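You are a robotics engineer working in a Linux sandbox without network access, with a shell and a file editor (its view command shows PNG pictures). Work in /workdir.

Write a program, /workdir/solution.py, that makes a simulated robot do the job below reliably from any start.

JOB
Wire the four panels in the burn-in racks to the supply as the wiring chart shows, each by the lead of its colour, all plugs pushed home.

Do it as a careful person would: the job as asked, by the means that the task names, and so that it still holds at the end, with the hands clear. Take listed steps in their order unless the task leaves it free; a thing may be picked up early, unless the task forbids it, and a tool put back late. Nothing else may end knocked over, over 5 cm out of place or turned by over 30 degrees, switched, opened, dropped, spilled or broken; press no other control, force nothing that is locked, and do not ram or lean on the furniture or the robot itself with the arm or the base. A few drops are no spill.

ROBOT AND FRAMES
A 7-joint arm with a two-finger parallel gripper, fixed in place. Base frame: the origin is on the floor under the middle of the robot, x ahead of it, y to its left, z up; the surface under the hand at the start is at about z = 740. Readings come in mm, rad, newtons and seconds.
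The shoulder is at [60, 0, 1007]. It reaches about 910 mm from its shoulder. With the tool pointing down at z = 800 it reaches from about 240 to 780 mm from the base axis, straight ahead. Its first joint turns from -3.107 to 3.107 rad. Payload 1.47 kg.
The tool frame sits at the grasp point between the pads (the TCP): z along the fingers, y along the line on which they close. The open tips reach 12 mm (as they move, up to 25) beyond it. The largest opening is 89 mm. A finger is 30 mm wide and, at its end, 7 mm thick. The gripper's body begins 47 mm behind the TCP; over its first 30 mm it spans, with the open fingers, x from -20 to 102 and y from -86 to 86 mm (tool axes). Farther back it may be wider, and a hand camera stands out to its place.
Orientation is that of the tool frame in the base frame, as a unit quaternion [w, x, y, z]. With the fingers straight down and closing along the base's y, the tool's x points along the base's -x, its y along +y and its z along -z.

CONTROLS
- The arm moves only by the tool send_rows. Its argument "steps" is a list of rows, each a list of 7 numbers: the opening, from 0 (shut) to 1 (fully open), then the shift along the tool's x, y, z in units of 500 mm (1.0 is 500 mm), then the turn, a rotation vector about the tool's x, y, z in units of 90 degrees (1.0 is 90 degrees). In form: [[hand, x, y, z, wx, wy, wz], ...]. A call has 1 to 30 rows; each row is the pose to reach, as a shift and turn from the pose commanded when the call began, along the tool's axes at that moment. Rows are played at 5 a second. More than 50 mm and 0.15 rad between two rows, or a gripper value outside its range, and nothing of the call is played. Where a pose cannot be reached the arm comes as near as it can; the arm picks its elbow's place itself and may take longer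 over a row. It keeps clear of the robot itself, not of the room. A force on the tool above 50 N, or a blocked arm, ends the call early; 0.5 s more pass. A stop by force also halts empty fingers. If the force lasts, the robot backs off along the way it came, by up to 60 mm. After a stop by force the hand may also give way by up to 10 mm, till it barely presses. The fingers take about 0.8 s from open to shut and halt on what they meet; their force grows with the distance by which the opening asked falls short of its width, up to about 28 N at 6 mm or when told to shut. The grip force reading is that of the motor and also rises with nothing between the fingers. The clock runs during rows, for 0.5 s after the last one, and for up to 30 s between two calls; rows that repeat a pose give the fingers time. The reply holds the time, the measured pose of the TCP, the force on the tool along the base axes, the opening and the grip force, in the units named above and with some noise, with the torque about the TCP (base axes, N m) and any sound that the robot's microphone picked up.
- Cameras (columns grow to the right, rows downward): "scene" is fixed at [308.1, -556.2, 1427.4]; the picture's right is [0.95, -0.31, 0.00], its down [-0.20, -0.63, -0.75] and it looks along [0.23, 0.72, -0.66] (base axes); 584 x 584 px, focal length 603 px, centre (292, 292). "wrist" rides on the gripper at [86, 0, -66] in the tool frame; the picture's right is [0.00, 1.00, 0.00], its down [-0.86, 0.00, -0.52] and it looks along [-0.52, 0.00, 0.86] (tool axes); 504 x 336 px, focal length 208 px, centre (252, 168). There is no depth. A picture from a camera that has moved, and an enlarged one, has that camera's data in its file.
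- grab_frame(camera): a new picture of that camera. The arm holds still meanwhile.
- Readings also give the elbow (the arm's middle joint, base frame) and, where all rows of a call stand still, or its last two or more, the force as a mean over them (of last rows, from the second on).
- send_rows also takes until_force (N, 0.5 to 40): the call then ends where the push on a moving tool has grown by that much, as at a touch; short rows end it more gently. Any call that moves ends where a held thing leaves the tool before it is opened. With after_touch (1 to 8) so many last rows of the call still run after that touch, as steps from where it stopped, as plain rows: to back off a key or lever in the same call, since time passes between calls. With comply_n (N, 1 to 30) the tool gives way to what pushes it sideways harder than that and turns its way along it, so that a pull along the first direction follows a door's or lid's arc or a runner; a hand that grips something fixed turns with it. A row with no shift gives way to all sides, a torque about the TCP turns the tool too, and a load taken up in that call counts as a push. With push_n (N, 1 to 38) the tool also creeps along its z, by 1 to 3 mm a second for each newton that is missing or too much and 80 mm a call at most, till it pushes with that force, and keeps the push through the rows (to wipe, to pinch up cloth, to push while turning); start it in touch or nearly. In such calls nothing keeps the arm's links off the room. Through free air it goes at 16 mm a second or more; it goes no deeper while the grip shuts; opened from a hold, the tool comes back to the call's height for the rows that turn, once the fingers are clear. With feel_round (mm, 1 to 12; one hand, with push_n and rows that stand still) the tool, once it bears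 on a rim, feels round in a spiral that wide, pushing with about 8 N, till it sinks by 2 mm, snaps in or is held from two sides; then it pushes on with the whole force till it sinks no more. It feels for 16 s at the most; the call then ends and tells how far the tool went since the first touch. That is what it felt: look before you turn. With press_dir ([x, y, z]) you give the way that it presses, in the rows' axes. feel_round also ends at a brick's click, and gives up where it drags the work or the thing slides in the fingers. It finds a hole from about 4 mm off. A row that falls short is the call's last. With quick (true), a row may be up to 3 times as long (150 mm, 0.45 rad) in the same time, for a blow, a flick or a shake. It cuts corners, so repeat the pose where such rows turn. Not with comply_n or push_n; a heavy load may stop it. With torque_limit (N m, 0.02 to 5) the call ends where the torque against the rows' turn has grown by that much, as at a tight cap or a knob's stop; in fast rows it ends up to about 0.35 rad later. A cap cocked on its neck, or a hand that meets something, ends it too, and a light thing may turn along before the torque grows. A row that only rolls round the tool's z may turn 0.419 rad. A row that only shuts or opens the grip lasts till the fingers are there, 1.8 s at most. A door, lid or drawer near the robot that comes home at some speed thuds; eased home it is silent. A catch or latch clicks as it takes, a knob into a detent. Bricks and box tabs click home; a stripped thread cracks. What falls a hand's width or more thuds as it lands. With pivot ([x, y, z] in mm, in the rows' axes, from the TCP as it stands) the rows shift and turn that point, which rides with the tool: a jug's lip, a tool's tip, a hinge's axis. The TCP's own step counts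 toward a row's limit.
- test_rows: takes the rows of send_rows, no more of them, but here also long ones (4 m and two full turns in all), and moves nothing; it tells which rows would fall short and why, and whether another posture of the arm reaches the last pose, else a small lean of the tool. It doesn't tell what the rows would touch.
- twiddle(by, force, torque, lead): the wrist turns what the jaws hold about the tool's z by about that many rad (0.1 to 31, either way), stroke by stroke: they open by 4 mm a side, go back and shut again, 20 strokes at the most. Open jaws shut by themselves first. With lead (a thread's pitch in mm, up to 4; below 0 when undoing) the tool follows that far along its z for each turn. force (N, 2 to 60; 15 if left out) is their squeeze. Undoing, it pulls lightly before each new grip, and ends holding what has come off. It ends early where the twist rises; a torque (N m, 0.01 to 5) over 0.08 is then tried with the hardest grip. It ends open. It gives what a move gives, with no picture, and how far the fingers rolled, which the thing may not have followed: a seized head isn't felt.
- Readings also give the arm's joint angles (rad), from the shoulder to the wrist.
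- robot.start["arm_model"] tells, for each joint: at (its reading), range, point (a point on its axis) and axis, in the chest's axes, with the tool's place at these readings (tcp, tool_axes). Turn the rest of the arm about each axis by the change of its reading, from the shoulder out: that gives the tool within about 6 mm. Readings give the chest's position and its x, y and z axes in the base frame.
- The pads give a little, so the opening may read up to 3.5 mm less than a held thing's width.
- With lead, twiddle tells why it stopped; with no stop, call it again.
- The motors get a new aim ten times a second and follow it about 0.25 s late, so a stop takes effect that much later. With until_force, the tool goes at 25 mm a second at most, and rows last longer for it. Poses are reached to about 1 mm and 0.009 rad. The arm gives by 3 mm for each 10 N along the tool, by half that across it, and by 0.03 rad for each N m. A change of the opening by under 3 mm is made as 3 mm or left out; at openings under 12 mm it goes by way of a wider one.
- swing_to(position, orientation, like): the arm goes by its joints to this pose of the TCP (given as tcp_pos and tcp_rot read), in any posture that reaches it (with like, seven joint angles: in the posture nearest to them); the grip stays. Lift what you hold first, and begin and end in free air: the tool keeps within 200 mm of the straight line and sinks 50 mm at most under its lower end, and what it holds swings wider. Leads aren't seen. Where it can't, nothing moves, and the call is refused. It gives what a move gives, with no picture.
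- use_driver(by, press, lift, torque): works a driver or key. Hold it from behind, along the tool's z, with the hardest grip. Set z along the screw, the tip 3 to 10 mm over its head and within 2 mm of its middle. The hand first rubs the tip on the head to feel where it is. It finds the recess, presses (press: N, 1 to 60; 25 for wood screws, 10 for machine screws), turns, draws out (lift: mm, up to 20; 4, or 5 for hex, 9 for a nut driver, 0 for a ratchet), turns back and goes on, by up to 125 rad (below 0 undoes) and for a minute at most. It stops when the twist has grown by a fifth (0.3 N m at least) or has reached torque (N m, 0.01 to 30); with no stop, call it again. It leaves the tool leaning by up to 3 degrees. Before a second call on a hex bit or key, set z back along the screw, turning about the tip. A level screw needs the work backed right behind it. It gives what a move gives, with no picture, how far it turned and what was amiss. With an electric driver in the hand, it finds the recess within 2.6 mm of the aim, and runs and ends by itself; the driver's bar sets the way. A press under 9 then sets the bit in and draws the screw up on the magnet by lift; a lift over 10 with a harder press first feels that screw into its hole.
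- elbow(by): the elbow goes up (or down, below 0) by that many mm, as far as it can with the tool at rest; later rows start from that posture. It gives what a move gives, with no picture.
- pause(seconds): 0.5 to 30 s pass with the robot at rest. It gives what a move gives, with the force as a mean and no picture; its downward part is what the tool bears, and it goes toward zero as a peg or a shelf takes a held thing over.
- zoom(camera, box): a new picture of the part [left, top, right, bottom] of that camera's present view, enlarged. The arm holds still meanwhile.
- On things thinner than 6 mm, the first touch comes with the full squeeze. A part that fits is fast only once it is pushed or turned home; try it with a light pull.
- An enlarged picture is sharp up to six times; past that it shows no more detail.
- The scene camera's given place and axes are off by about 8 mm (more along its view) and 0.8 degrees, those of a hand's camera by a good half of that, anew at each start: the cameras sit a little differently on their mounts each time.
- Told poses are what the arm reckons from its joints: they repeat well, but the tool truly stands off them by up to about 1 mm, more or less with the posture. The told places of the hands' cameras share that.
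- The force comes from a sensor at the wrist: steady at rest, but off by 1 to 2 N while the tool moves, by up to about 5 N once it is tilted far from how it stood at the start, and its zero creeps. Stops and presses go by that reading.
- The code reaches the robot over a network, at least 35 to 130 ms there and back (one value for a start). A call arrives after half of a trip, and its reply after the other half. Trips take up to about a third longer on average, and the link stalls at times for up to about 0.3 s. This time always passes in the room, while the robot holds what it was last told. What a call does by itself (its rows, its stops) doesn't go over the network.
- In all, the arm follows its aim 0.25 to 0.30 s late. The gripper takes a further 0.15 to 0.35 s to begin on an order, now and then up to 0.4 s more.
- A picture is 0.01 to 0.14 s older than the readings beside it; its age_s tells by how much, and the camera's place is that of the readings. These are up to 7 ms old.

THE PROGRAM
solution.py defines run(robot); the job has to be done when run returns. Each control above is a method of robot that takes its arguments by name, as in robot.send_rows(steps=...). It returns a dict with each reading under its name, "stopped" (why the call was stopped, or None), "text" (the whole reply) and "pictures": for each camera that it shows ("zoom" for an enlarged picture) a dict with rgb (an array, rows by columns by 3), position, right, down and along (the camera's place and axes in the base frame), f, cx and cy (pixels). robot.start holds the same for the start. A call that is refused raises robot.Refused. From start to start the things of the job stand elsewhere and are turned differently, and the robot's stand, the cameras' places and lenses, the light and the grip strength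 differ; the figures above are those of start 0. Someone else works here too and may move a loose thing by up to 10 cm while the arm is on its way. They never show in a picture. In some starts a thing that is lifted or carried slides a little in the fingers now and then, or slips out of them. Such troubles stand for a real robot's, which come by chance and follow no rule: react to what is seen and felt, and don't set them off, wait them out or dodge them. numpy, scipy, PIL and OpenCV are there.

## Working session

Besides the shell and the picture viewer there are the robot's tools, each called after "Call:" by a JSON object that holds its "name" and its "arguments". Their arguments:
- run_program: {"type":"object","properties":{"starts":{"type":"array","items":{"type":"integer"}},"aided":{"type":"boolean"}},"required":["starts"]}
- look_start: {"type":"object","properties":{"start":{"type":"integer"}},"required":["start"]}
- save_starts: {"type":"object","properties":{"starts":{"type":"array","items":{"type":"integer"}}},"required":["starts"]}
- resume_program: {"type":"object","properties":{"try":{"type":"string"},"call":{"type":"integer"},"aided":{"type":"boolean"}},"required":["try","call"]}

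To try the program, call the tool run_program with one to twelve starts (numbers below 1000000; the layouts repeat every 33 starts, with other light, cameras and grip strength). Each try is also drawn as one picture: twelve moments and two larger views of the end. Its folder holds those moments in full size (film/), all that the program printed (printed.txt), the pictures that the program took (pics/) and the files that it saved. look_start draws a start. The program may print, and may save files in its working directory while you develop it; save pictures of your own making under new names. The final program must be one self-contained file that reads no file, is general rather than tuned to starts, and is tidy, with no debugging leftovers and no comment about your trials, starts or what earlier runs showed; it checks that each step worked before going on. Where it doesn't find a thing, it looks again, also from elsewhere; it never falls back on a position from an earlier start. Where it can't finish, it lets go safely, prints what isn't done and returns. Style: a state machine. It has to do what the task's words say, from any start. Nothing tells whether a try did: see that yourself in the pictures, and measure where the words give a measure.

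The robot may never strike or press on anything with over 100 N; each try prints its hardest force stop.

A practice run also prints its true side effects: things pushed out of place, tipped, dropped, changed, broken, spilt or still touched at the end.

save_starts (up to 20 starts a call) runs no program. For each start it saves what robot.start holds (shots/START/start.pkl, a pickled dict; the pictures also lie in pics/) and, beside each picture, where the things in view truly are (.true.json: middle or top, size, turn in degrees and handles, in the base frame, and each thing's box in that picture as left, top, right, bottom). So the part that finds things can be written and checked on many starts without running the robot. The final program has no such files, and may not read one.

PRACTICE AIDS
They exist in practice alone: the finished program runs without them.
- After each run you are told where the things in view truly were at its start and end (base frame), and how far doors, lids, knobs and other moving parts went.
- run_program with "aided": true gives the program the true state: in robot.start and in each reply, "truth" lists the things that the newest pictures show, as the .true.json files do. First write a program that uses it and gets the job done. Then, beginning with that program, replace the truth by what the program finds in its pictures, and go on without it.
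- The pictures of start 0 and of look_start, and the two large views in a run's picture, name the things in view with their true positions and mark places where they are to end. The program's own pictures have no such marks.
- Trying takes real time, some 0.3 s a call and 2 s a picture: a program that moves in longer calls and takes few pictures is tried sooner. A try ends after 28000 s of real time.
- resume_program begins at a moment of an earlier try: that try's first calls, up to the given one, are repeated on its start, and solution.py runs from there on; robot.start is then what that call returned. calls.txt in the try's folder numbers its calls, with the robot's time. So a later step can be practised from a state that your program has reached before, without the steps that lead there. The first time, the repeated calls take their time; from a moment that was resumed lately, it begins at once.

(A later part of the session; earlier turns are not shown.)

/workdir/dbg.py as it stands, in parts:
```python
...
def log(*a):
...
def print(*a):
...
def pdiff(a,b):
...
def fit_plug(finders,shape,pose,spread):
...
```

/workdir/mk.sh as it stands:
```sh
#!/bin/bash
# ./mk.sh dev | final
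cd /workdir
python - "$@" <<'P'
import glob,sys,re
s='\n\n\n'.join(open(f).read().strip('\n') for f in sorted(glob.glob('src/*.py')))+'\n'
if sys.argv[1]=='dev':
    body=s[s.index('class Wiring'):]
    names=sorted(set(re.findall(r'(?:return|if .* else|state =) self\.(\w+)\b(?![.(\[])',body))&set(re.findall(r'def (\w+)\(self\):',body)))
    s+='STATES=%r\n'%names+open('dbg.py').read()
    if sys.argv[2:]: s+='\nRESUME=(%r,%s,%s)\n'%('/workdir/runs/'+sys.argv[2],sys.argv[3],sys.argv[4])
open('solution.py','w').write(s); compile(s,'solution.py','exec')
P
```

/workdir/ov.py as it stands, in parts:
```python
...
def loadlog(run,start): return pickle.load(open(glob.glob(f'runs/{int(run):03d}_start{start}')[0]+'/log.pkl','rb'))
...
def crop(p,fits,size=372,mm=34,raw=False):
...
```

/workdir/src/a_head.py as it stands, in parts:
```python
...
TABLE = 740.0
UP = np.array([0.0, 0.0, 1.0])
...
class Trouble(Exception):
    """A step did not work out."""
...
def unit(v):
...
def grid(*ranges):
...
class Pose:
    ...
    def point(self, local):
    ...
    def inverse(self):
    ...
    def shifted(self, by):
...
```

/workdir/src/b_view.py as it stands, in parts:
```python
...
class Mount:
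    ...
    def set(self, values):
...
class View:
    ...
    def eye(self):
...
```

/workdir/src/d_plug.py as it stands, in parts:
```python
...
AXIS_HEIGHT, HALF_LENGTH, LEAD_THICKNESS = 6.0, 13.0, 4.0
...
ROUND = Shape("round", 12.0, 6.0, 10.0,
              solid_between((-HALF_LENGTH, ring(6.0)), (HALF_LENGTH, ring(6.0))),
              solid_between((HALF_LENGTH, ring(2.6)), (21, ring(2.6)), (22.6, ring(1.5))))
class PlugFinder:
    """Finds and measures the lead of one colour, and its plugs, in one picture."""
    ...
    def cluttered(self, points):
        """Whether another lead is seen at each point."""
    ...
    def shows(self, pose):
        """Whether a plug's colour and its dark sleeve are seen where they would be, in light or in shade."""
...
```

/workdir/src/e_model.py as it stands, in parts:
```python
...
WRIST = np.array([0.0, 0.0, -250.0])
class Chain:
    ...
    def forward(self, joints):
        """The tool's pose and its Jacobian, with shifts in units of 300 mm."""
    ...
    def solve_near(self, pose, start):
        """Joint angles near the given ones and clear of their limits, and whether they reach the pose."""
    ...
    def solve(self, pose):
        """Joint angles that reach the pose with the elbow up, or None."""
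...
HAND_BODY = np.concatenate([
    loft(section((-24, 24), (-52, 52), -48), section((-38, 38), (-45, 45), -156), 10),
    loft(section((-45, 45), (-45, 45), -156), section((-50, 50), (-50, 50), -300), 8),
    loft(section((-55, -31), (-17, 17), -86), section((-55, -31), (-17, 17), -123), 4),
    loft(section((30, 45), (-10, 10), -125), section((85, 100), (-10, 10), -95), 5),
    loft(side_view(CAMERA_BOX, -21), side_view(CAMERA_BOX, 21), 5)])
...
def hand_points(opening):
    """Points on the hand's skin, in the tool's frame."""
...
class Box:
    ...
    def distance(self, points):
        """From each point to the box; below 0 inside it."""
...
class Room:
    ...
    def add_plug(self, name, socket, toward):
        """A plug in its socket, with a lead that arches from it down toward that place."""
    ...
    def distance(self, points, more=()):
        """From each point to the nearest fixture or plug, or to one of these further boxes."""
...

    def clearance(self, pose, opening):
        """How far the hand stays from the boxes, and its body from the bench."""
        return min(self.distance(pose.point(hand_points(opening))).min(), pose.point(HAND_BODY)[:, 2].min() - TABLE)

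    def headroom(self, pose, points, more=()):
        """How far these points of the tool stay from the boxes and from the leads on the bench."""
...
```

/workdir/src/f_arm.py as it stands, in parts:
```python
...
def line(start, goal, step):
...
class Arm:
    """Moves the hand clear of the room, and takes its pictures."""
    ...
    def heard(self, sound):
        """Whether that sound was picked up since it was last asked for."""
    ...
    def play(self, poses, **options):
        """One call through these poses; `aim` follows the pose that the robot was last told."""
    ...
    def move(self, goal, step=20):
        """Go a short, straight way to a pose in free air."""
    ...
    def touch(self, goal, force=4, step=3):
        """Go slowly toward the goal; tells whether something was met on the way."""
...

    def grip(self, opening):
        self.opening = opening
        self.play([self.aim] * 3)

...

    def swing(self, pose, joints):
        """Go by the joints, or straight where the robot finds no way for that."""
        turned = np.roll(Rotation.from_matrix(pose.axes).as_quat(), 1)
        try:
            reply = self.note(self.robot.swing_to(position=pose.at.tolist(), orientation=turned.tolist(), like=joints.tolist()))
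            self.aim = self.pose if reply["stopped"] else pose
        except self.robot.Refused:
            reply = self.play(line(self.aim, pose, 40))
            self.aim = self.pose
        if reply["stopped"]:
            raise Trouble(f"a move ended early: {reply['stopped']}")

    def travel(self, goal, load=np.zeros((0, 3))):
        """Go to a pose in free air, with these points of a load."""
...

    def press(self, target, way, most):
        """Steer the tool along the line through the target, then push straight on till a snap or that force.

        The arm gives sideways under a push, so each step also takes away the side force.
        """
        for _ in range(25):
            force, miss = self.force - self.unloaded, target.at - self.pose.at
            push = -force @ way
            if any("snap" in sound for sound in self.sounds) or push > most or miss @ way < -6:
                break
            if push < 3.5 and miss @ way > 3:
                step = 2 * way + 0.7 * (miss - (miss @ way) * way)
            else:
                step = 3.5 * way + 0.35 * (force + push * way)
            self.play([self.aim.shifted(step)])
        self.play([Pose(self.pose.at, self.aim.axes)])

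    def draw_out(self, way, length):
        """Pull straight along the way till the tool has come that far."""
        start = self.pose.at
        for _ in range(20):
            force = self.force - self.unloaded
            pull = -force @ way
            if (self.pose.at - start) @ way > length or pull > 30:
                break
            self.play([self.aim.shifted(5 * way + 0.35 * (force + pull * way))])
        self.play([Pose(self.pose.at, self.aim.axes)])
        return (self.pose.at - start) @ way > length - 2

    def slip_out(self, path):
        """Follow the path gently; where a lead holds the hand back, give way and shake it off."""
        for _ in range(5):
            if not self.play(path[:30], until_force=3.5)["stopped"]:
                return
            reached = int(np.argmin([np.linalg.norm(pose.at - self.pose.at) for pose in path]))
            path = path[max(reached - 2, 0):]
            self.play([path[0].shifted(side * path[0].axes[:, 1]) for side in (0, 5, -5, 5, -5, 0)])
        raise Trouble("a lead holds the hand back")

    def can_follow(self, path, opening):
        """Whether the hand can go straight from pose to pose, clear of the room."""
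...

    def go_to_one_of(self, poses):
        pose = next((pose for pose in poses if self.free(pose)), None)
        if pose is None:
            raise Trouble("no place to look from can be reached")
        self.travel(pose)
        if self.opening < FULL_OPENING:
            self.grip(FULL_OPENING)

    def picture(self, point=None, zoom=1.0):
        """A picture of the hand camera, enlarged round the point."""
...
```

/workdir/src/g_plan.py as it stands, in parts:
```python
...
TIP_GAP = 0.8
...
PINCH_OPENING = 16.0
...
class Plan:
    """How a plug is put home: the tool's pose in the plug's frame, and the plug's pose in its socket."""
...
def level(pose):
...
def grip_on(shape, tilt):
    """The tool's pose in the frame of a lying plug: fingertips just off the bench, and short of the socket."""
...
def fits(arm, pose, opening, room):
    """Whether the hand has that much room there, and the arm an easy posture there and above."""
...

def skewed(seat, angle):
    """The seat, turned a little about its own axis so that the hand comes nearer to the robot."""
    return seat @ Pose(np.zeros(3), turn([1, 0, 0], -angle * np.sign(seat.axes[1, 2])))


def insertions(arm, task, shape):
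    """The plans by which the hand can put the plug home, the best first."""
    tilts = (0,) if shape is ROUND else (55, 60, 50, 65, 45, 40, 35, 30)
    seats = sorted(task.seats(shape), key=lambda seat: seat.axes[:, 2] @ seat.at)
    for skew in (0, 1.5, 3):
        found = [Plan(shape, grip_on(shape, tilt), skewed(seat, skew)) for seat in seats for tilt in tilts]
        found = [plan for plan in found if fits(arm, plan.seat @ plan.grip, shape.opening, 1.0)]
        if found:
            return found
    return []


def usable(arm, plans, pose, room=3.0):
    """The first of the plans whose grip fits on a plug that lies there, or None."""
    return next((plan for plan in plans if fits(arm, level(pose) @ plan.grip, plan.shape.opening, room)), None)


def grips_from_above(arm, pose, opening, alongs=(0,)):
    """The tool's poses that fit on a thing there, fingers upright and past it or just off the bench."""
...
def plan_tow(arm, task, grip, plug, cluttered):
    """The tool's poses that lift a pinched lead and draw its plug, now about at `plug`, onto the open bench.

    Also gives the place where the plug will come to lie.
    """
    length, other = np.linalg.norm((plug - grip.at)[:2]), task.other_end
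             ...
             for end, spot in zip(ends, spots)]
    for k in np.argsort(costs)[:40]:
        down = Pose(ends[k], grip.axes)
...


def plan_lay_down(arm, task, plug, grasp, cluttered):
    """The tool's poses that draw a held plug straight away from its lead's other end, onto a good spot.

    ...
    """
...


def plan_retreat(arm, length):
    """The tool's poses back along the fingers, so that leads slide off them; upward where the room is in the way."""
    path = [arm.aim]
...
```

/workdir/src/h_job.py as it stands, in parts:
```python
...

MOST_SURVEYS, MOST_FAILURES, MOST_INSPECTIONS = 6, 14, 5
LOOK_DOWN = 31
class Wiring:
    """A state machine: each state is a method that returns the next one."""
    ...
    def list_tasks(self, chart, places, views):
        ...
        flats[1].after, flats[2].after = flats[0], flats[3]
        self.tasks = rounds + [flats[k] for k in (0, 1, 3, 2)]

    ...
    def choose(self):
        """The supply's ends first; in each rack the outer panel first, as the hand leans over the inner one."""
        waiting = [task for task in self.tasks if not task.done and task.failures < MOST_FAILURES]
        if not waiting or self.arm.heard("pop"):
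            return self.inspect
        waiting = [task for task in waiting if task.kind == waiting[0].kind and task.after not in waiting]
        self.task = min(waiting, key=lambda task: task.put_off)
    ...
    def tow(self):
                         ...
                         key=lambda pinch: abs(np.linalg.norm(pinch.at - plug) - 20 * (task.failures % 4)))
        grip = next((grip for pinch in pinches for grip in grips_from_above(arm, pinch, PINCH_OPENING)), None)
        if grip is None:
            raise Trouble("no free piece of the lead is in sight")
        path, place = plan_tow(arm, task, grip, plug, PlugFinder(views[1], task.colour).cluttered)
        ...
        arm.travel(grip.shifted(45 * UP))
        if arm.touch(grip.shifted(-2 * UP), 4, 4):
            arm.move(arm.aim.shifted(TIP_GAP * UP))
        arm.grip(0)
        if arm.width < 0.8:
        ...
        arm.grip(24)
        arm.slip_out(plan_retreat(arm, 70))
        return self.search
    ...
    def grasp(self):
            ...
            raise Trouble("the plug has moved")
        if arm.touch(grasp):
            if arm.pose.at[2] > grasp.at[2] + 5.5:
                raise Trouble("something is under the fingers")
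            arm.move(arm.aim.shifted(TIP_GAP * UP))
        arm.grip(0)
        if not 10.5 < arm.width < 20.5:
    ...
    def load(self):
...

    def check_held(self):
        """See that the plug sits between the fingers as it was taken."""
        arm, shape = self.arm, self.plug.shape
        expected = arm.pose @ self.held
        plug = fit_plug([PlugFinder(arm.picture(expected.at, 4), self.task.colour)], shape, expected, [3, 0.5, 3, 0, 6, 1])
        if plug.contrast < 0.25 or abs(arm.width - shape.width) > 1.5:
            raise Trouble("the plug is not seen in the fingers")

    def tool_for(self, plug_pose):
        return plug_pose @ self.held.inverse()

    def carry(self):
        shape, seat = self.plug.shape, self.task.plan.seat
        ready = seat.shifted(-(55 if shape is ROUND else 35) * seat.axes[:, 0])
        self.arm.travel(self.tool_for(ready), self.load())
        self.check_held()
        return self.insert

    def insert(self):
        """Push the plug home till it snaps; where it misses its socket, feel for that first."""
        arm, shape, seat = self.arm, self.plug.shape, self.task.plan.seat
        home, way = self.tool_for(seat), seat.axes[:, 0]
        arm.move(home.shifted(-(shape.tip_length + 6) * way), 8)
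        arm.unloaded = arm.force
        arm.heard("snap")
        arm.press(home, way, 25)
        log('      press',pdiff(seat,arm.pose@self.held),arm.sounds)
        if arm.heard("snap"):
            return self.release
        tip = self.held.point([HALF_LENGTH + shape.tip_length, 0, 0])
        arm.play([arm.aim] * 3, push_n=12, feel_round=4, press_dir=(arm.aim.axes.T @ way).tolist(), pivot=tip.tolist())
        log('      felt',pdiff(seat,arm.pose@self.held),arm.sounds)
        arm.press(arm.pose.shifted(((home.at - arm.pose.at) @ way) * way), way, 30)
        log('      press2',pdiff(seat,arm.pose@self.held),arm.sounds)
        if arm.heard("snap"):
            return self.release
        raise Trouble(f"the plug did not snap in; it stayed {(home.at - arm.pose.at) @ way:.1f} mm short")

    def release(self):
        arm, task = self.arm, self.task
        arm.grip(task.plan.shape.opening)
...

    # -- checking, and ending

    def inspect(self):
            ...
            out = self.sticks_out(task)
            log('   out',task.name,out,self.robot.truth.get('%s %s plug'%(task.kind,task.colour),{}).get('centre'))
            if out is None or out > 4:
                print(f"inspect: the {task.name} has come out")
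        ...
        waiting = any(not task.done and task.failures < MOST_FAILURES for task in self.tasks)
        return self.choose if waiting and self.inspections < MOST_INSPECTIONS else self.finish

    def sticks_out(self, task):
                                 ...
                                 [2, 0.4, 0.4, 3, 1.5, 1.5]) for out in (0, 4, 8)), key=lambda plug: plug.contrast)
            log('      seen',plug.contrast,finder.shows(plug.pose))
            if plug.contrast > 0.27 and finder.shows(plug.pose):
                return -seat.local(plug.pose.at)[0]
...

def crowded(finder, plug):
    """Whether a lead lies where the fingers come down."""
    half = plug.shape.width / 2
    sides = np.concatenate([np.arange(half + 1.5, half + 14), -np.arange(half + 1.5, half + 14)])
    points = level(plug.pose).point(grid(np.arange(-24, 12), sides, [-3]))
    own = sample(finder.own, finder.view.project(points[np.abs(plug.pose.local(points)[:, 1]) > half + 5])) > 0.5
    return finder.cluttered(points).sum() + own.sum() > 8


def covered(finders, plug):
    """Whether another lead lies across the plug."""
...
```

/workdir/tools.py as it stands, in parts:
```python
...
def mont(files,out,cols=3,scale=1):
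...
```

```bash
cd /workdir && sed -n '/^#312 tow/,/^#3[4-9][0-9] search/p' runs/027_start9/log.txt | head -12; python cl.py 27 9 322 334; sed -n '/^#221 tow/,/^#2[4-9][0-9] [sl]/p' runs/027_start4/log.txt | head; python cl.py 27 4 231 240; python - <<'P'
from ov import *
ims=[]
for s,a,b in ((9,312,325),(4,221,235)):
    for p in loadlog(27,s):
        if p['tag']=='tow' and a<p['n']<b: ims.append(crop(p,None,size=480,raw=True))
mont(ims,'v/a.png',3)
P
```

```text
#312 tow yellow lead to panel A
   pinch [543.6 227.4 765.8] plug [687.1 416.9 740. ]
   to [520.    7.4 768. ] [609.6 227.1 746. ]
   pinched 3.2 [544.  227.3 765.9] 27.8
!! tow: the lead does not come freely
#326 recover 
#329 locate red lead to panel C
      fit#336 flat 15.0 0.29 1.00 [-0.3 -1.1  0.1] [12.7 -0.2 -2.4]
      fit#336 flat 12.0 0.47 1.00 [-0.2  0.  -0.9] [ 0.3 -0.3  0.1]
   at [ 448.8 -245.8  747.5] yaw -137 ([450.0, -246.0, 747.0], 133.0) 12.0 tilt 65
#337 grasp 
      fit#346 flat 12.0 0.46 1.00 [-0.5  0.2 -0. ] [0. 0. 0.]
322 swing   -> [543.6 227.1 810.7] [-0.1  0.4  0.7] 16.0  
323 send_ 12 [ 0.  0. 47.] [0. 0. 0.] ['until_force'] -> [543.9 227.6 764.9] [-0.2  0.5  1.2] 16.0  stopped in row 12: the force on the tool chan
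324 send_ 1 [ 0.   0.  -0.8] [0. 0. 0.]  -> [544.  227.3 765.9] [0.1 0.5 0.7] 16.0  
325 send_ 3 [0. 0. 0.] [0. 0. 0.]  -> [544.  227.3 765.9] [0.2 0.5 0.6] 3.2  
326 send_ 9 [ -31.1   11.5 -129.3] [0. 0. 0.] ['until_force'] -> [541.6 205.  862.1] [ 1.4  3.2 -0.3] 3.2  stopped in row 8: the force on the tool chang
327 send_ 3 [0. 0. 0.] [0. 0. 0.]  -> [541.2 202.6 861.7] [0.1 0.7 0.7] 28.4  
328 send_ 3 [  0.   0. -30.] [0. 0. 0.] ['until_force'] -> [540.7 202.7 891.7] [0.1 0.5 0.4] 28.4  
329 send_ 8 [-43.9 -40.9 -40. ] [0. 0. 0.] ['until_force'] -> [484.7 182.  931.3] [0.  0.6 0.4] 28.4  
330 swing   -> [459.6 134.  903.7] [0.  0.6 0.8] 28.4  
331 swing   -> [471.8 -11.3 881.8] [0.4 0.4 0.4] 28.4  
332 swing   -> [ 415.1 -231.8  837. ] [0.2 0.3 0.4] 28.4  
333 send_ 3 [0. 0. 0.] [0. 0. 0.]  -> [ 415.1 -231.6  836.9] [0.3 0.4 0.3] 88.8  
#221 tow white lead to panel B
   pinch [573.3 338.1 765.8] plug [565.8 457.  746. ]
   to [440.  298.1 768. ] [513.5 391.  746. ]
   pinched 0.0 [573.4 337.8 774.1] 22.7
!! tow: the fingers missed the lead
#234 recover 
#237 locate blue lead to panel D
      fit#245 flat 15.0 0.36 1.00 [-0.1 -0.1 -1.2] [-1.4  0.2 -0.3]
      fit#245 flat 12.0 0.33 1.00 [-0.2  0.  -3.3] [9.3 2.  0.9]
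   crowded
231 swing   -> [573.5 337.8 811. ] [-0.3  0.3 -0.1] 15.7  
232 send_ 12 [ 0.  0. 47.] [0. 0. 0.] ['until_force'] -> [573.6 338.  773.3] [-0.4  0.1  0.8] 15.7  stopped in row 12: the force on the tool chan
233 send_ 1 [ 0.   0.  -0.8] [0. 0. 0.]  -> [573.7 338.  773.3] [-0.1  0.4  0. ] 15.7  
234 send_ 3 [0. 0. 0.] [0. 0. 0.]  -> [573.4 337.8 774.1] [-0.1  0.4  0. ] 0.0  
235 send_ 3 [0. 0. 0.] [0. 0. 0.]  -> [573.4 337.8 774.1] [-0.2  0.4 -0.3] 28.0  
236 send_ 3 [  0.   0. -30.] [0. 0. 0.] ['until_force'] -> [573.5 338.2 803.6] [-0.3  0.  -0.7] 28.0  
237 send_ 8 [ 27.2  53.5 -40. ] [0. 0. 0.] ['until_force'] -> [521.4 307.5 843.4] [ 0.1  0.3 -0.1] 28.0  
238 swing   -> [521.3 307.2 868.3] [ 0.  -0.2 -0.3] 28.0  
239 swing   -> [539.6 118.8 861.5] [0.  0.1 0.1] 28.0  
240 swing   -> [540.2 -54.8 868.4] [0. 0. 0.] 28.0  
```

View /workdir/v/a.png

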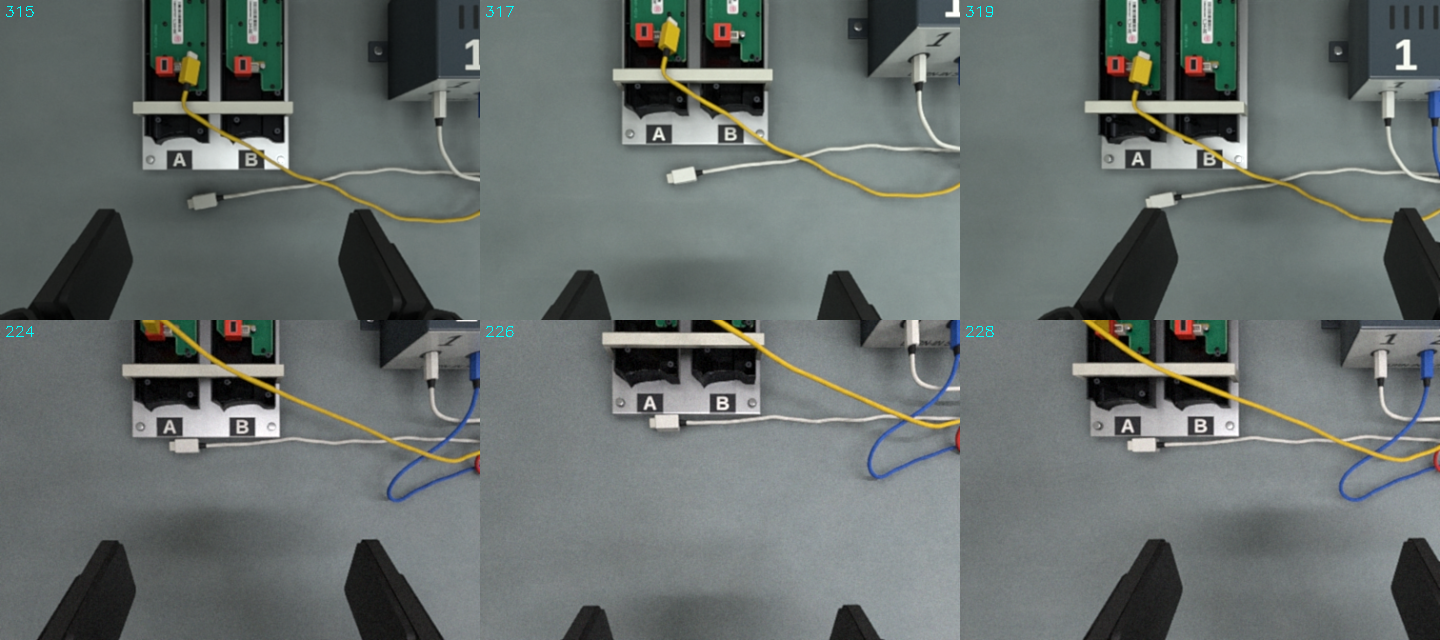

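```bash
cd /workdir && python - <<'P'
import glob,re,numpy as np
A={'in':[],'out':[]}; E=[]
for d in sorted(glob.glob('runs/02[2-7]_start*')):
    try:t=open(d+'/log.txt').read()
    except: continue
    seen=[]; done=set()
    for l in t.split('\n'):
        m=re.match(r'\s+seen (\S+) (\w+)',l)
        if m: seen.append('%.2f%s'%(float(m[1]),m[2][0]))
        m=re.match(r'\s+out (.*?) (None|[-\d.e]+) \[(.*)\]',l)
        if m:
            c=np.array(eval(m[3])); ok=(abs(c[2]-789.5)<2 if 'panel' in m[1] else abs(c[2]-780)<2)
            if (m[1],ok) not in done:
                A['in' if ok else 'out'].append(m[1][0]+m[1][-1]+':'+','.join(seen))
                if ok and 'panel' in m[1] and m[2]!='None': E.append('%s %.0f %.1f'%(m[1][-1],c[2],float(m[2])))
            done.add((m[1],ok)); seen=[]
        if l.startswith('#'): seen=[]
print(' '.join(a for a in A['in'] if 'F' in a or float(a[3:7])<0.42)); print(len(A['in'])); print(A['out']); print(sorted(E))
P
cat t17.py | head -30; python t17.py 27 2>&1 | tail -12 | cut -c1-250
```

```text
wB:0.45F,0.46T yA:0.37F,0.47T wB:0.46F,0.58F,0.49T rC:0.40F,0.44F,0.40F wB:0.49F,0.58F,0.51T bD:0.39T rC:0.40F,0.34T wB:0.54F,0.45T rC:0.44F,0.46T
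83
['wB:0.33F,0.28F,0.28F', 'yA:0.32F,0.33F,0.35F', 'bD:0.34F,0.32F,0.33F', 'b2:0.11F,0.10F,0.10F', 'bD:0.34F,0.28F,0.32F', 'wB:0.32F,0.28F,0.34F', 'wB:0.30F,0.30F,0.36F', 'bD:0.27F,0.29F,0.26F', 'bD:0.42F,0.43T', 'wB:0.36F,0.30F,0.30F']
['A 789 -0.7', 'A 789 -1.4', 'A 789 0.1', 'A 789 0.2', 'A 789 1.0', 'A 790 -0.0', 'A 790 -0.4', 'A 790 -0.6', 'A 790 -0.7', 'A 790 1.4', 'A 790 1.8', 'A 791 0.5', 'A 791 3.1', 'B 789 -0.0', 'B 789 -0.2', 'B 789 -0.8', 'B 789 -1.5', 'B 789 0.3', 'B 789 0.3', 'B 789 0.9', 'B 790 0.1', 'C 789 -0.5', 'C 789 -1.2', 'C 789 0.3', 'C 790 -0.2', 'C 790 0.2', 'D 789 -0.1', 'D 789 -0.6', 'D 789 1.2', 'D 790 -1.2']
from ov import *
def cases(runs=(22,27)):
  for run in runs:
    for d in sorted(glob.glob(f'runs/{run:03d}_start*')):
        s=d.split('start')[1]
        for p in loadlog(run,s):
            if p['held'] is None or p['tag'] not in('grasp','carry') or 'fits' not in p: continue
            f=p['fits'][-1]; col=p['task'].split()[0]; t=p['truth'].get('%s %s plug'%(f[0],col))
            if not t: continue
            E=Pose(f[2],f[3]); F=Pose(f[4],f[5])
            yield run,s,p,f,col,t,E,F
if __name__=='__main__':
  rows=[]
  for run,s,p,f,col,t,E,F in cases():
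    tr=E.local(t['centre']); tl=t['tilt']; et=np.degrees(np.arccos(np.clip(-E.axes[2,0],-1,1)))
    ray=E.axes.T@unit(E.at-viewof(p).eye.at); perp=np.array([-ray[2],0,ray[0]]); d=E.local(F.at)
    rows.append((run,int(s),p['n'],f[0][0],col[0],p['tag'][0],tr[0],tr[2],tl-et,tr@perp,d@perp,tr@ray,d@ray,np.degrees(rotvec(E.axes.T@F.axes))[1],f[6],f[7]))
  big=[r for r in rows if np.hypot(r[6],r[7])>2.6 or abs(r[8])>6 or abs(r[10])>1.5 or abs(r[12])>5]
  print(len(rows)); print('run s n  true dx dz tilt | perp true fit | ray true fit | pitch fit, contrast col')
  for r in big: print('%d %2d %3d %s%s%s  %5.1f %5.1f %4.0f | %5.1f %5.1f | %5.1f %5.1f | %4.0f %.2f %.2f'%r)
  for k in 'rf':
    a=np.array([r[6:] for r in rows if r not in big and r[3]==k]); print(k,len(a),'mean',a.mean(0),'\n   sd',a.std(0))
27  8 575 frc    0.2  -0.5    3 |   0.1   1.6 |   0.6   6.0 |   -5 0.44 1.00
27  9  59 ryc    1.7  -0.6    0 |   1.7   1.5 |  -0.7   1.7 |    0 0.50 0.97
27  9  85 rwg    1.6  -0.4    0 |   1.5   1.8 |  -0.7  14.3 |   -6 0.26 0.34
27  9  90 rwc    2.4   0.4   -0 |   1.6   2.1 |  -1.8  -3.6 |   -5 0.44 0.04
27  9 121 rrc   -0.4   0.6   -2 |  -0.7  -4.0 |  -0.2   4.2 |    8 0.41 0.80
27  9 153 rbc   -0.3  -0.3    0 |  -0.1  -0.7 |   0.4   5.0 |   -1 0.46 0.99
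27  9 189 fyg   -3.7 -11.0   18 |  -6.1  -4.8 |   9.9  10.9 |   -9 0.48 1.00
27  9 194 fyc   -4.2 -10.2   18 |  -6.4  -5.7 |   9.0  12.2 |  -12 0.49 1.00
r 93 mean [ 0.09 -0.03 -0.34  0.07 -0.02 -0.04  2.31 -1.89  0.47  0.74] 
   sd [0.81 0.42 1.1  0.63 0.62 0.66 1.56 3.3  0.03 0.35]
f 71 mean [-1.19  0.01  0.55 -1.18  0.2  -0.15  2.48 -0.73  0.44  0.85] 
   sd [0.62 0.41 1.28 0.61 0.42 0.43 1.3  3.99 0.04 0.3 ]
```

```bash
cd /workdir && python - <<'P'
import re
def sub(f,a,b):
    s=open(f).read(); assert s.count(a)==1,(f,a,s.count(a)); open(f,'w').write(s.replace(a,b))
def between(f,a,b,new):
    s=open(f).read(); i=s.index(a); j=s.index(b,i) if b else len(s); open(f,'w').write(s[:i]+new+s[j:])
F='src/f_arm.py'
between(F,'    def grip(self, opening):','    def swing(self','''    def descend(self, goal):
        """Lower the fingers to the goal, or onto a lead that lies under them there."""
        if self.touch(goal.shifted(6 * UP)):
            raise Trouble("something is under the fingers")
        self.play(line(self.aim, goal, 3))
        if self.pose.at[2] > goal.at[2] + 1.5:
            self.play([goal.shifted((self.pose.at[2] - goal.at[2] - 0.5) * UP)])

    def grip(self, opening):
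        self.opening = opening
        self.play([self.aim] * 3)

    def hops(self, goal, last, level):
        """Postures that rise to the level, take the wrist straight across and come down.

        Each comes with whether the way to it leads across.
        """
        start, end = (pose.shifted(max(level - pose.at[2], 0) * UP) for pose in (self.aim, goal))
        across = end.point(WRIST) - start.point(WRIST)
        count = int(np.ceil(max(np.linalg.norm(across) / 200, np.abs(last - self.joints).max() / 1.2, 1)))
        rises, sinks = level > self.aim.at[2] + 1, level > goal.at[2] + 1
        stops = [(start, self.joints, False)] if rises else []
        for share in np.arange(1, count) / count:
            joints = self.joints + share * (last - self.joints)
            axes = self.chain.forward(joints)[0].axes
            stops.append((Pose(start.point(WRIST) + share * across - axes @ WRIST, axes), joints, True))
        stops += [(end, last, True)] if sinks else []
        return [(self.chain.solve_near(pose, joints)[0], way) for pose, joints, way in stops] + [(last, not sinks)]

    def route(self, goal, load):
        """The lowest hops to the goal that keep the hand and its load clear of the room, or None.

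        Where it can, the hand gets in among the leads and out again only upright.
        """
        last = self.chain.solve(goal)
        if last is None:
            raise Trouble("the pose is out of reach")
        points = np.concatenate([hand_points(self.opening), load])
        least = min(12, *(self.room.headroom(self.chain.forward(joints)[0], points) - 3 for joints in (self.joints, last)))
        for leads, rise in itertools.product((self.room.leads, []), [-1000, *range(0, 200, 25)]):
            hops, across = zip(*self.hops(goal, last, max(self.aim.at[2], goal.at[2]) + rise))
            if all(self.room.headroom(self.chain.forward(joints)[0], points, leads if sweeps else []) >= least
                   for a, b, sweeps in zip([self.joints, *hops], hops, across) for joints in np.linspace(a, b, 10)[1:]):
                return hops
        return None

''')
between(F,'    def press(self','    def slip_out','''    def press(self, target, way, most):
        """Steer the tool along the line through the target, then push straight on till a snap or that force.

        The arm gives sideways under a push, so each step also takes away the side force.
        """
        for _ in range(25):
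            force, miss = self.force - self.unloaded, target.at - self.pose.at
            push = -force @ way
            if any("snap" in sound for sound in self.sounds) or push > most or miss @ way < -4:
                break
            if push < 3.5 and miss @ way > 3:
                step = 2 * way + 0.7 * (miss - (miss @ way) * way)
            else:
                step = 3.5 * way + 0.35 * (force + push * way)
            self.play([self.aim.shifted(step)])
        self.relax()

    def relax(self):
        """Give way till the tool bears no load, and so stands where it is told to."""
        self.play([Pose(self.pose.at, self.aim.axes)])
        for _ in range(4):
            if np.linalg.norm(self.force - self.unloaded) < 4:
                break
            self.play([self.aim.shifted(0.5 * (self.force - self.unloaded))])
        self.aim = Pose(self.pose.at, self.aim.axes)

    def draw_out(self, way, length):
        """Pull straight along the way till the tool has come that far; tells whether it has."""
        start, freed = self.pose.at, False
        for _ in range(25):
            force = self.force - self.unloaded
            pull, freed = -force @ way, (self.pose.at - start) @ way > length
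            if freed or pull > 30:
                break
            self.play([self.aim.shifted(5 * way + 0.35 * (force + pull * way))])
        self.relax()
        return freed

''')
between(F,'    def go_to_one_of','        if pose is None:','''    def go_to_one_of(self, poses):
        """Take the open hand to the first of the poses that is free, or to one higher up."""
        poses = list(poses)
        pose = next(filter(self.free, (pose.shifted(rise * UP) for rise in (0, 40, 80, 120) for pose in poses)), None)
''')
F='src/e_model.py'
sub(F,'''    def clearance(self, pose, opening):
        """How far the hand stays from the boxes, and its body from the bench."""
        return min(self.distance(pose.point(hand_points(opening))).min(), pose.point(HAND_BODY)[:, 2].min() - TABLE)''',
'''    def clearance(self, pose, opening):
        """How far the hand stays from the fixtures and the plugs in them, and its body from the bench."""
        skin = pose.point(hand_points(opening))
        return min(self.distance(skin, self.plates).min(), pose.point(HAND_BODY)[:, 2].min() - TABLE)''')
F='src/g_plan.py'
between(F,'def insertions(','def usable','''def insertions(arm, task, shape):
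    """The plans by which the hand can put the plug home and leave along its fingers, the best first."""
    tilts = (0,) if shape is ROUND else (55, 60, 50, 65, 45, 40, 35, 30)
    seats = sorted(task.seats(shape), key=lambda seat: seat.axes[:, 2] @ seat.at)
    for skew in (0, 1.5, 3):
        found = [Plan(shape, grip_on(shape, tilt), skewed(seat, skew)) for seat in seats for tilt in tilts]
        found = [plan for plan in found if fits(arm, plan.seat @ plan.grip, shape.opening, 1.0)
                 and all(arm.room.clearance(plan.seat @ plan.grip @ backward(by), shape.opening) > 1.0 for by in (40, 80))]
        if found:
            return found
    return []


''')
sub(F,'''def skewed(''','''def backward(by):
    return Pose(np.array([0.0, 0.0, -by]), np.eye(3))


def skewed(''')
between(F,'    for k in np.argsort(costs)[:40]:','def plan_lay_down','''    lifts = [plug + (length + 40) * (np.cos(angle) * unit((grip.at - plug) * [1, 1, 0]) + np.sin(angle) * UP)
             for angle in np.radians([55, 40, 25])]
    lifts = [lift + 25 * UP for lift in lifts if not other.done or np.linalg.norm(lift - anchor) < tether]
    for k, lift in itertools.product(np.argsort(costs)[:40], lifts + [grip.at + 60 * UP]):
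        over = lift + 0.6 * (ends[k] - lift) * [1, 1, 0.3]
        path = [Pose(at, grip.axes) for at in (grip.at, grip.at + 30 * UP, lift, over, ends[k])]
        if arm.can_follow(path, PINCH_OPENING):
            return path, spots[k].at
    raise Trouble("there is no good place to draw the plug to")


''')
between(F,'def plan_retreat',None,'''def way_out(arm, start, length):
    """The tool's poses back along the fingers, so that leads slide off them; upward where the room is in the way."""
    path = [start]
    for _ in range(length // 5):
        least = min(4, arm.room.clearance(path[-1], arm.opening))
        steps = [path[-1].shifted(5 * unit(steep * UP - start.axes[:, 2])) for steep in (0, 0.5, 1.5, 5, 100)]
        path.append(next((pose for pose in steps if arm.room.clearance(pose, arm.opening) >= least), steps[-1]))
    return path[1:]
''')
F='src/h_job.py'
sub(F,'''        self.tasks = rounds + [flats[k] for k in (0, 1, 3, 2)]''','''        rounds.sort(key=lambda task: -np.linalg.norm(task.socket.at - task.other_end.socket.at))
        self.tasks = [flats[k] for k in (0, 1, 3, 2)] + rounds''')
sub(F,'''"""The supply's ends first; in each rack the outer panel first, as the hand leans over the inner one."""''','''"""The panels' ends first; in each rack the outer panel first, as the hand leans over the inner one."""''')
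sub(F,'''        if arm.touch(grip.shifted(-2 * UP), 4, 4):
            arm.move(arm.aim.shifted(TIP_GAP * UP))
''','''        arm.descend(grip)
''')
sub(F,'plan_retreat(arm, 70)','way_out(arm, arm.aim, 70)')
sub(F,'''        if arm.touch(grasp):
            if arm.pose.at[2] > grasp.at[2] + 5.5:
                raise Trouble("something is under the fingers")
            arm.move(arm.aim.shifted(TIP_GAP * UP))
''','''        arm.descend(grasp)
''')
between(F,'    def check_held','    # -- checking','''    def check_held(self):
        """See that the plug sits between the fingers as it was taken."""
        arm, shape = self.arm, self.plug.shape
        expected = arm.pose @ self.held
        view = arm.picture(expected.at, 4)
        plug = fit_plug([PlugFinder(view, self.task.colour)], shape, expected, [3, 0.5, 3, 0, 6, 1])
        if plug.contrast < 0.25 or abs(arm.width - shape.width) > 1.5:
            raise Trouble("the plug is not seen in the fingers")
        if np.linalg.norm(np.cross(plug.pose.at - expected.at, unit(expected.at - view.eye.at))) > 3.8:
            raise Trouble("the plug has slid in the fingers")

    def tool_for(self, plug_pose):
        return plug_pose @ self.held.inverse()

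    def carry(self):
        """Bring the plug before its socket, coming in along the fingers so that no lead is swept up."""
        arm, seat = self.arm, self.task.plan.seat
        ready = self.tool_for(seat.shifted(-(self.plug.shape.tip_length + 8) * seat.axes[:, 0]))
        way_in = way_out(arm, ready, 100)[::-1] + [ready]
        arm.travel(way_in[0], self.load())
        self.check_held()
        if arm.play(way_in[1:], until_force=7)["stopped"]:
            raise Trouble("something is in the way to the socket")
        return self.insert

    def insert(self):
        """Push the plug home till it snaps; where it misses its socket, feel for that first."""
        arm, shape, seat = self.arm, self.plug.shape, self.task.plan.seat
        home, way = self.tool_for(seat), seat.axes[:, 0]
        arm.unloaded = arm.force
        arm.heard("snap")
        arm.press(home, way, 25)
        if arm.heard("snap"):
            return self.release
        if (home.at - arm.pose.at) @ way > 0:
            tip = self.held.point([HALF_LENGTH + shape.tip_length, 0, 0])
            arm.play([arm.aim] * 3, push_n=12, feel_round=4, press_dir=(arm.aim.axes.T @ way).tolist(), pivot=tip.tolist())
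            found = arm.pose.shifted(((home.at - arm.pose.at) @ way) * way)
            arm.relax()
            if np.linalg.norm(found.at - home.at) < 4.5:
                arm.press(found, way, 30)
        if arm.heard("snap"):
            return self.release
        raise Trouble(f"the plug did not snap in; it stayed {(home.at - arm.pose.at) @ way:.1f} mm short")

    def release(self):
        arm, task = self.arm, self.task
        arm.grip(task.plan.shape.opening)
        self.held = None
        task.done, task.seen, task.last_place = True, None, task.socket.at
        for other in self.tasks:
            other.put_off = False
        arm.aim = arm.pose
        path = way_out(arm, arm.aim, 90 if task.kind == "round" else 130)
        arm.room.add_plug(task, task.socket, (task.other_end if task.kind == "flat" else task).socket.point([-80, 0, 0]))
        arm.slip_out(path)
        return self.choose

''')
sub(F,'''            log('   out',task.name,out,self.robot.truth.get('%s %s plug'%(task.kind,task.colour),{}).get('centre'))
''','')
sub(F,'''            log('      seen',plug.contrast,finder.shows(plug.pose))
            if plug.contrast > 0.27 and finder.shows(plug.pose):''','''            if plug.contrast > (0.27 if finder.shows(plug.pose) else 0.39):''')
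sub(F,'''        if not waiting or self.arm.heard("pop"):
            return self.inspect
''','''        if not waiting or self.arm.heard("pop"):
            return self.inspect if self.inspections < MOST_INSPECTIONS else self.finish
''')
sub(F,'''        return self.choose if waiting and self.inspections < MOST_INSPECTIONS else self.finish''','''        return self.choose if waiting else self.finish''')
sub(F,'MOST_INSPECTIONS = 6, 14, 5','MOST_INSPECTIONS = 6, 14, 8')
between(F,'def crowded','def covered','''def crowded(finder, plug):
    """Whether another lead lies so close beside the plug that the fingers would take it too."""
    near = plug.shape.width / 2 + np.arange(1.5, 7)
    return finder.cluttered(level(plug.pose).point(grid(np.arange(-24, 12), np.r_[near, -near], [-3]))).sum() > 8


''')
s=open('dbg.py').read()
s+='''
_press=Arm.press
def press(s,target,way,most):
    if most==30: log('      felt',pdiff(W.task.plan.seat,s.pose@W.held),s.sounds)
    elif W.task.kind=='flat': s.picture(W.task.socket.at+[0,0,8],4)
    _press(s,target,way,most); log('      press'+'2'*(most==30),pdiff(W.task.plan.seat,s.pose@W.held),s.sounds)
Arm.press=press
_so=Wiring.sticks_out
def sticks_out(s,task):
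    r=_so(s,task); log('   out',task.name,r,s.robot.truth.get('%s %s plug'%(task.kind,task.colour),{}).get('centre')); return r
Wiring.sticks_out=sticks_out
'''
open('dbg.py','w').write(s)
P
python t16.py; ./mk.sh dev; grep -n "plan_retreat\|log(" src/*
```

```text
0 0
  A:55- 60- 50- 45- 40- 35- 30-   Ae:55 60 50 65 45 40 35 30
  A|B:60-   A|Be:55 60 50 65 45 40 35 30
  B|A:55- 60- 65-   B|Ae:55 60 50 65 45 40 35 30
  D:55+ 60+ 50+ 65+ 45+ 40+ 35+ 30+ 60- 65-   De:55 60 50 65 45 40 35 30
  D|C:60+ 65+ 60- 65-   D|Ce:55 60 50 65 45 40 35 30
  C|D:65+ 60- 65-   C|De:55 60 50 65 45 40 35
50 0
  A:35- 30-   Ae:55 50 45 40 35 30
  A|B:   A|Be:55 50 45 40 35 30
  B|A:55-   B|Ae:55 60 50 65 45 40 35 30
  D:55+ 60+ 50+ 65+ 45+ 40+ 35+ 30+   De:55 60 50 65 45 40 35 30
  D|C:60+ 65+   D|Ce:55 60 50 65 45 40 35 30
  C|D:65+ 65-   C|De:55 60 50 65 45 40
0 -50
  A:55- 60- 50- 65- 45- 40- 35- 30-   Ae:55 60 50 65 45 40 35 30
  A|B:60- 65-   A|Be:55 60 50 65 45 40 35 30
  B|A:55- 60- 65-   B|Ae:55 60 50 65 45 40 35 30
  D:55+ 60+ 50+ 65+ 45+ 40+ 35+ 30+   De:55 60 50 65 45 40 35 30
  D|C:60+ 65+   D|Ce:55 60 50 65 45 40 35 30
  C|D:65+ 60- 65-   C|De:55 60 50 65 45 40 35 30
50 -50
  A:45- 40- 35- 30-   Ae:55 60 50 65 45 40 35 30
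  A|B:   A|Be:55 60 50 65 45 40 35 30
  B|A:55- 60- 65-   B|Ae:55 60 50 65 45 40 35 30
  D:55+ 60+ 50+ 65+ 45+ 40+ 35+ 30+   De:55 60 50 65 45 40 35 30
  D|C:60+ 65+   D|Ce:55 60 50 65 45 40 35 30
  C|D:65+   C|De:55 60 50 65 45 40 35 30
0 50
  A:45- 40- 35- 30-   Ae:55 50 45 40 35 30
  A|B:   A|Be:55 50 45 40 35 30
  B|A:55- 60- 65-   B|Ae:55 60 50 65 45 40 35 30
  D:55+ 60+ 50+ 65+ 45+ 40+ 35+ 30+ 55- 60- 50- 65-   De:55 60 50 65 45 40 35 30
  D|C:60+ 65+ 55- 60- 50- 65-   D|Ce:55 60 50 65 45 40 35 30
  C|D:65+ 60- 65-   C|De:55 60 50 65 45 40
```

```bash
cd /workdir && cat > ed.py <<'P'
def sub(f,a,b):
    f='src/'+f if '/' not in f and f[1]=='_' else f
    s=open(f).read(); assert s.count(a)==1,(f,a,s.count(a)); open(f,'w').write(s.replace(a,b))
def between(f,a,b,new):
    f='src/'+f if '/' not in f and f[1]=='_' else f
    s=open(f).read(); i=s.index(a); j=s.index(b,i) if b else len(s); open(f,'w').write(s[:i]+new+s[j:])
P
python - <<'P'
from ed import *
sub('e_model.py','''        skin = pose.point(hand_points(opening))
        return min(self.distance(skin, self.plates).min(), pose.point(HAND_BODY)[:, 2].min() - TABLE)''','''        return min(self.distance(pose.point(hand_points(opening))).min(), pose.point(HAND_BODY)[:, 2].min() - TABLE)''')
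sub('h_job.py','''        grip = next((grip for pinch in pinches for grip in grips_from_above(arm, pinch, PINCH_OPENING)), None)
''','''        grip = next((grip for pinch in pinches for grip in grips_from_above(arm, pinch, PINCH_OPENING)
                     if arm.room.distance(grip.point(hand_points(PINCH_OPENING)), arm.room.plates).min() > 3), None)
''')
P
./mk.sh dev
```

```text
(no output)
```

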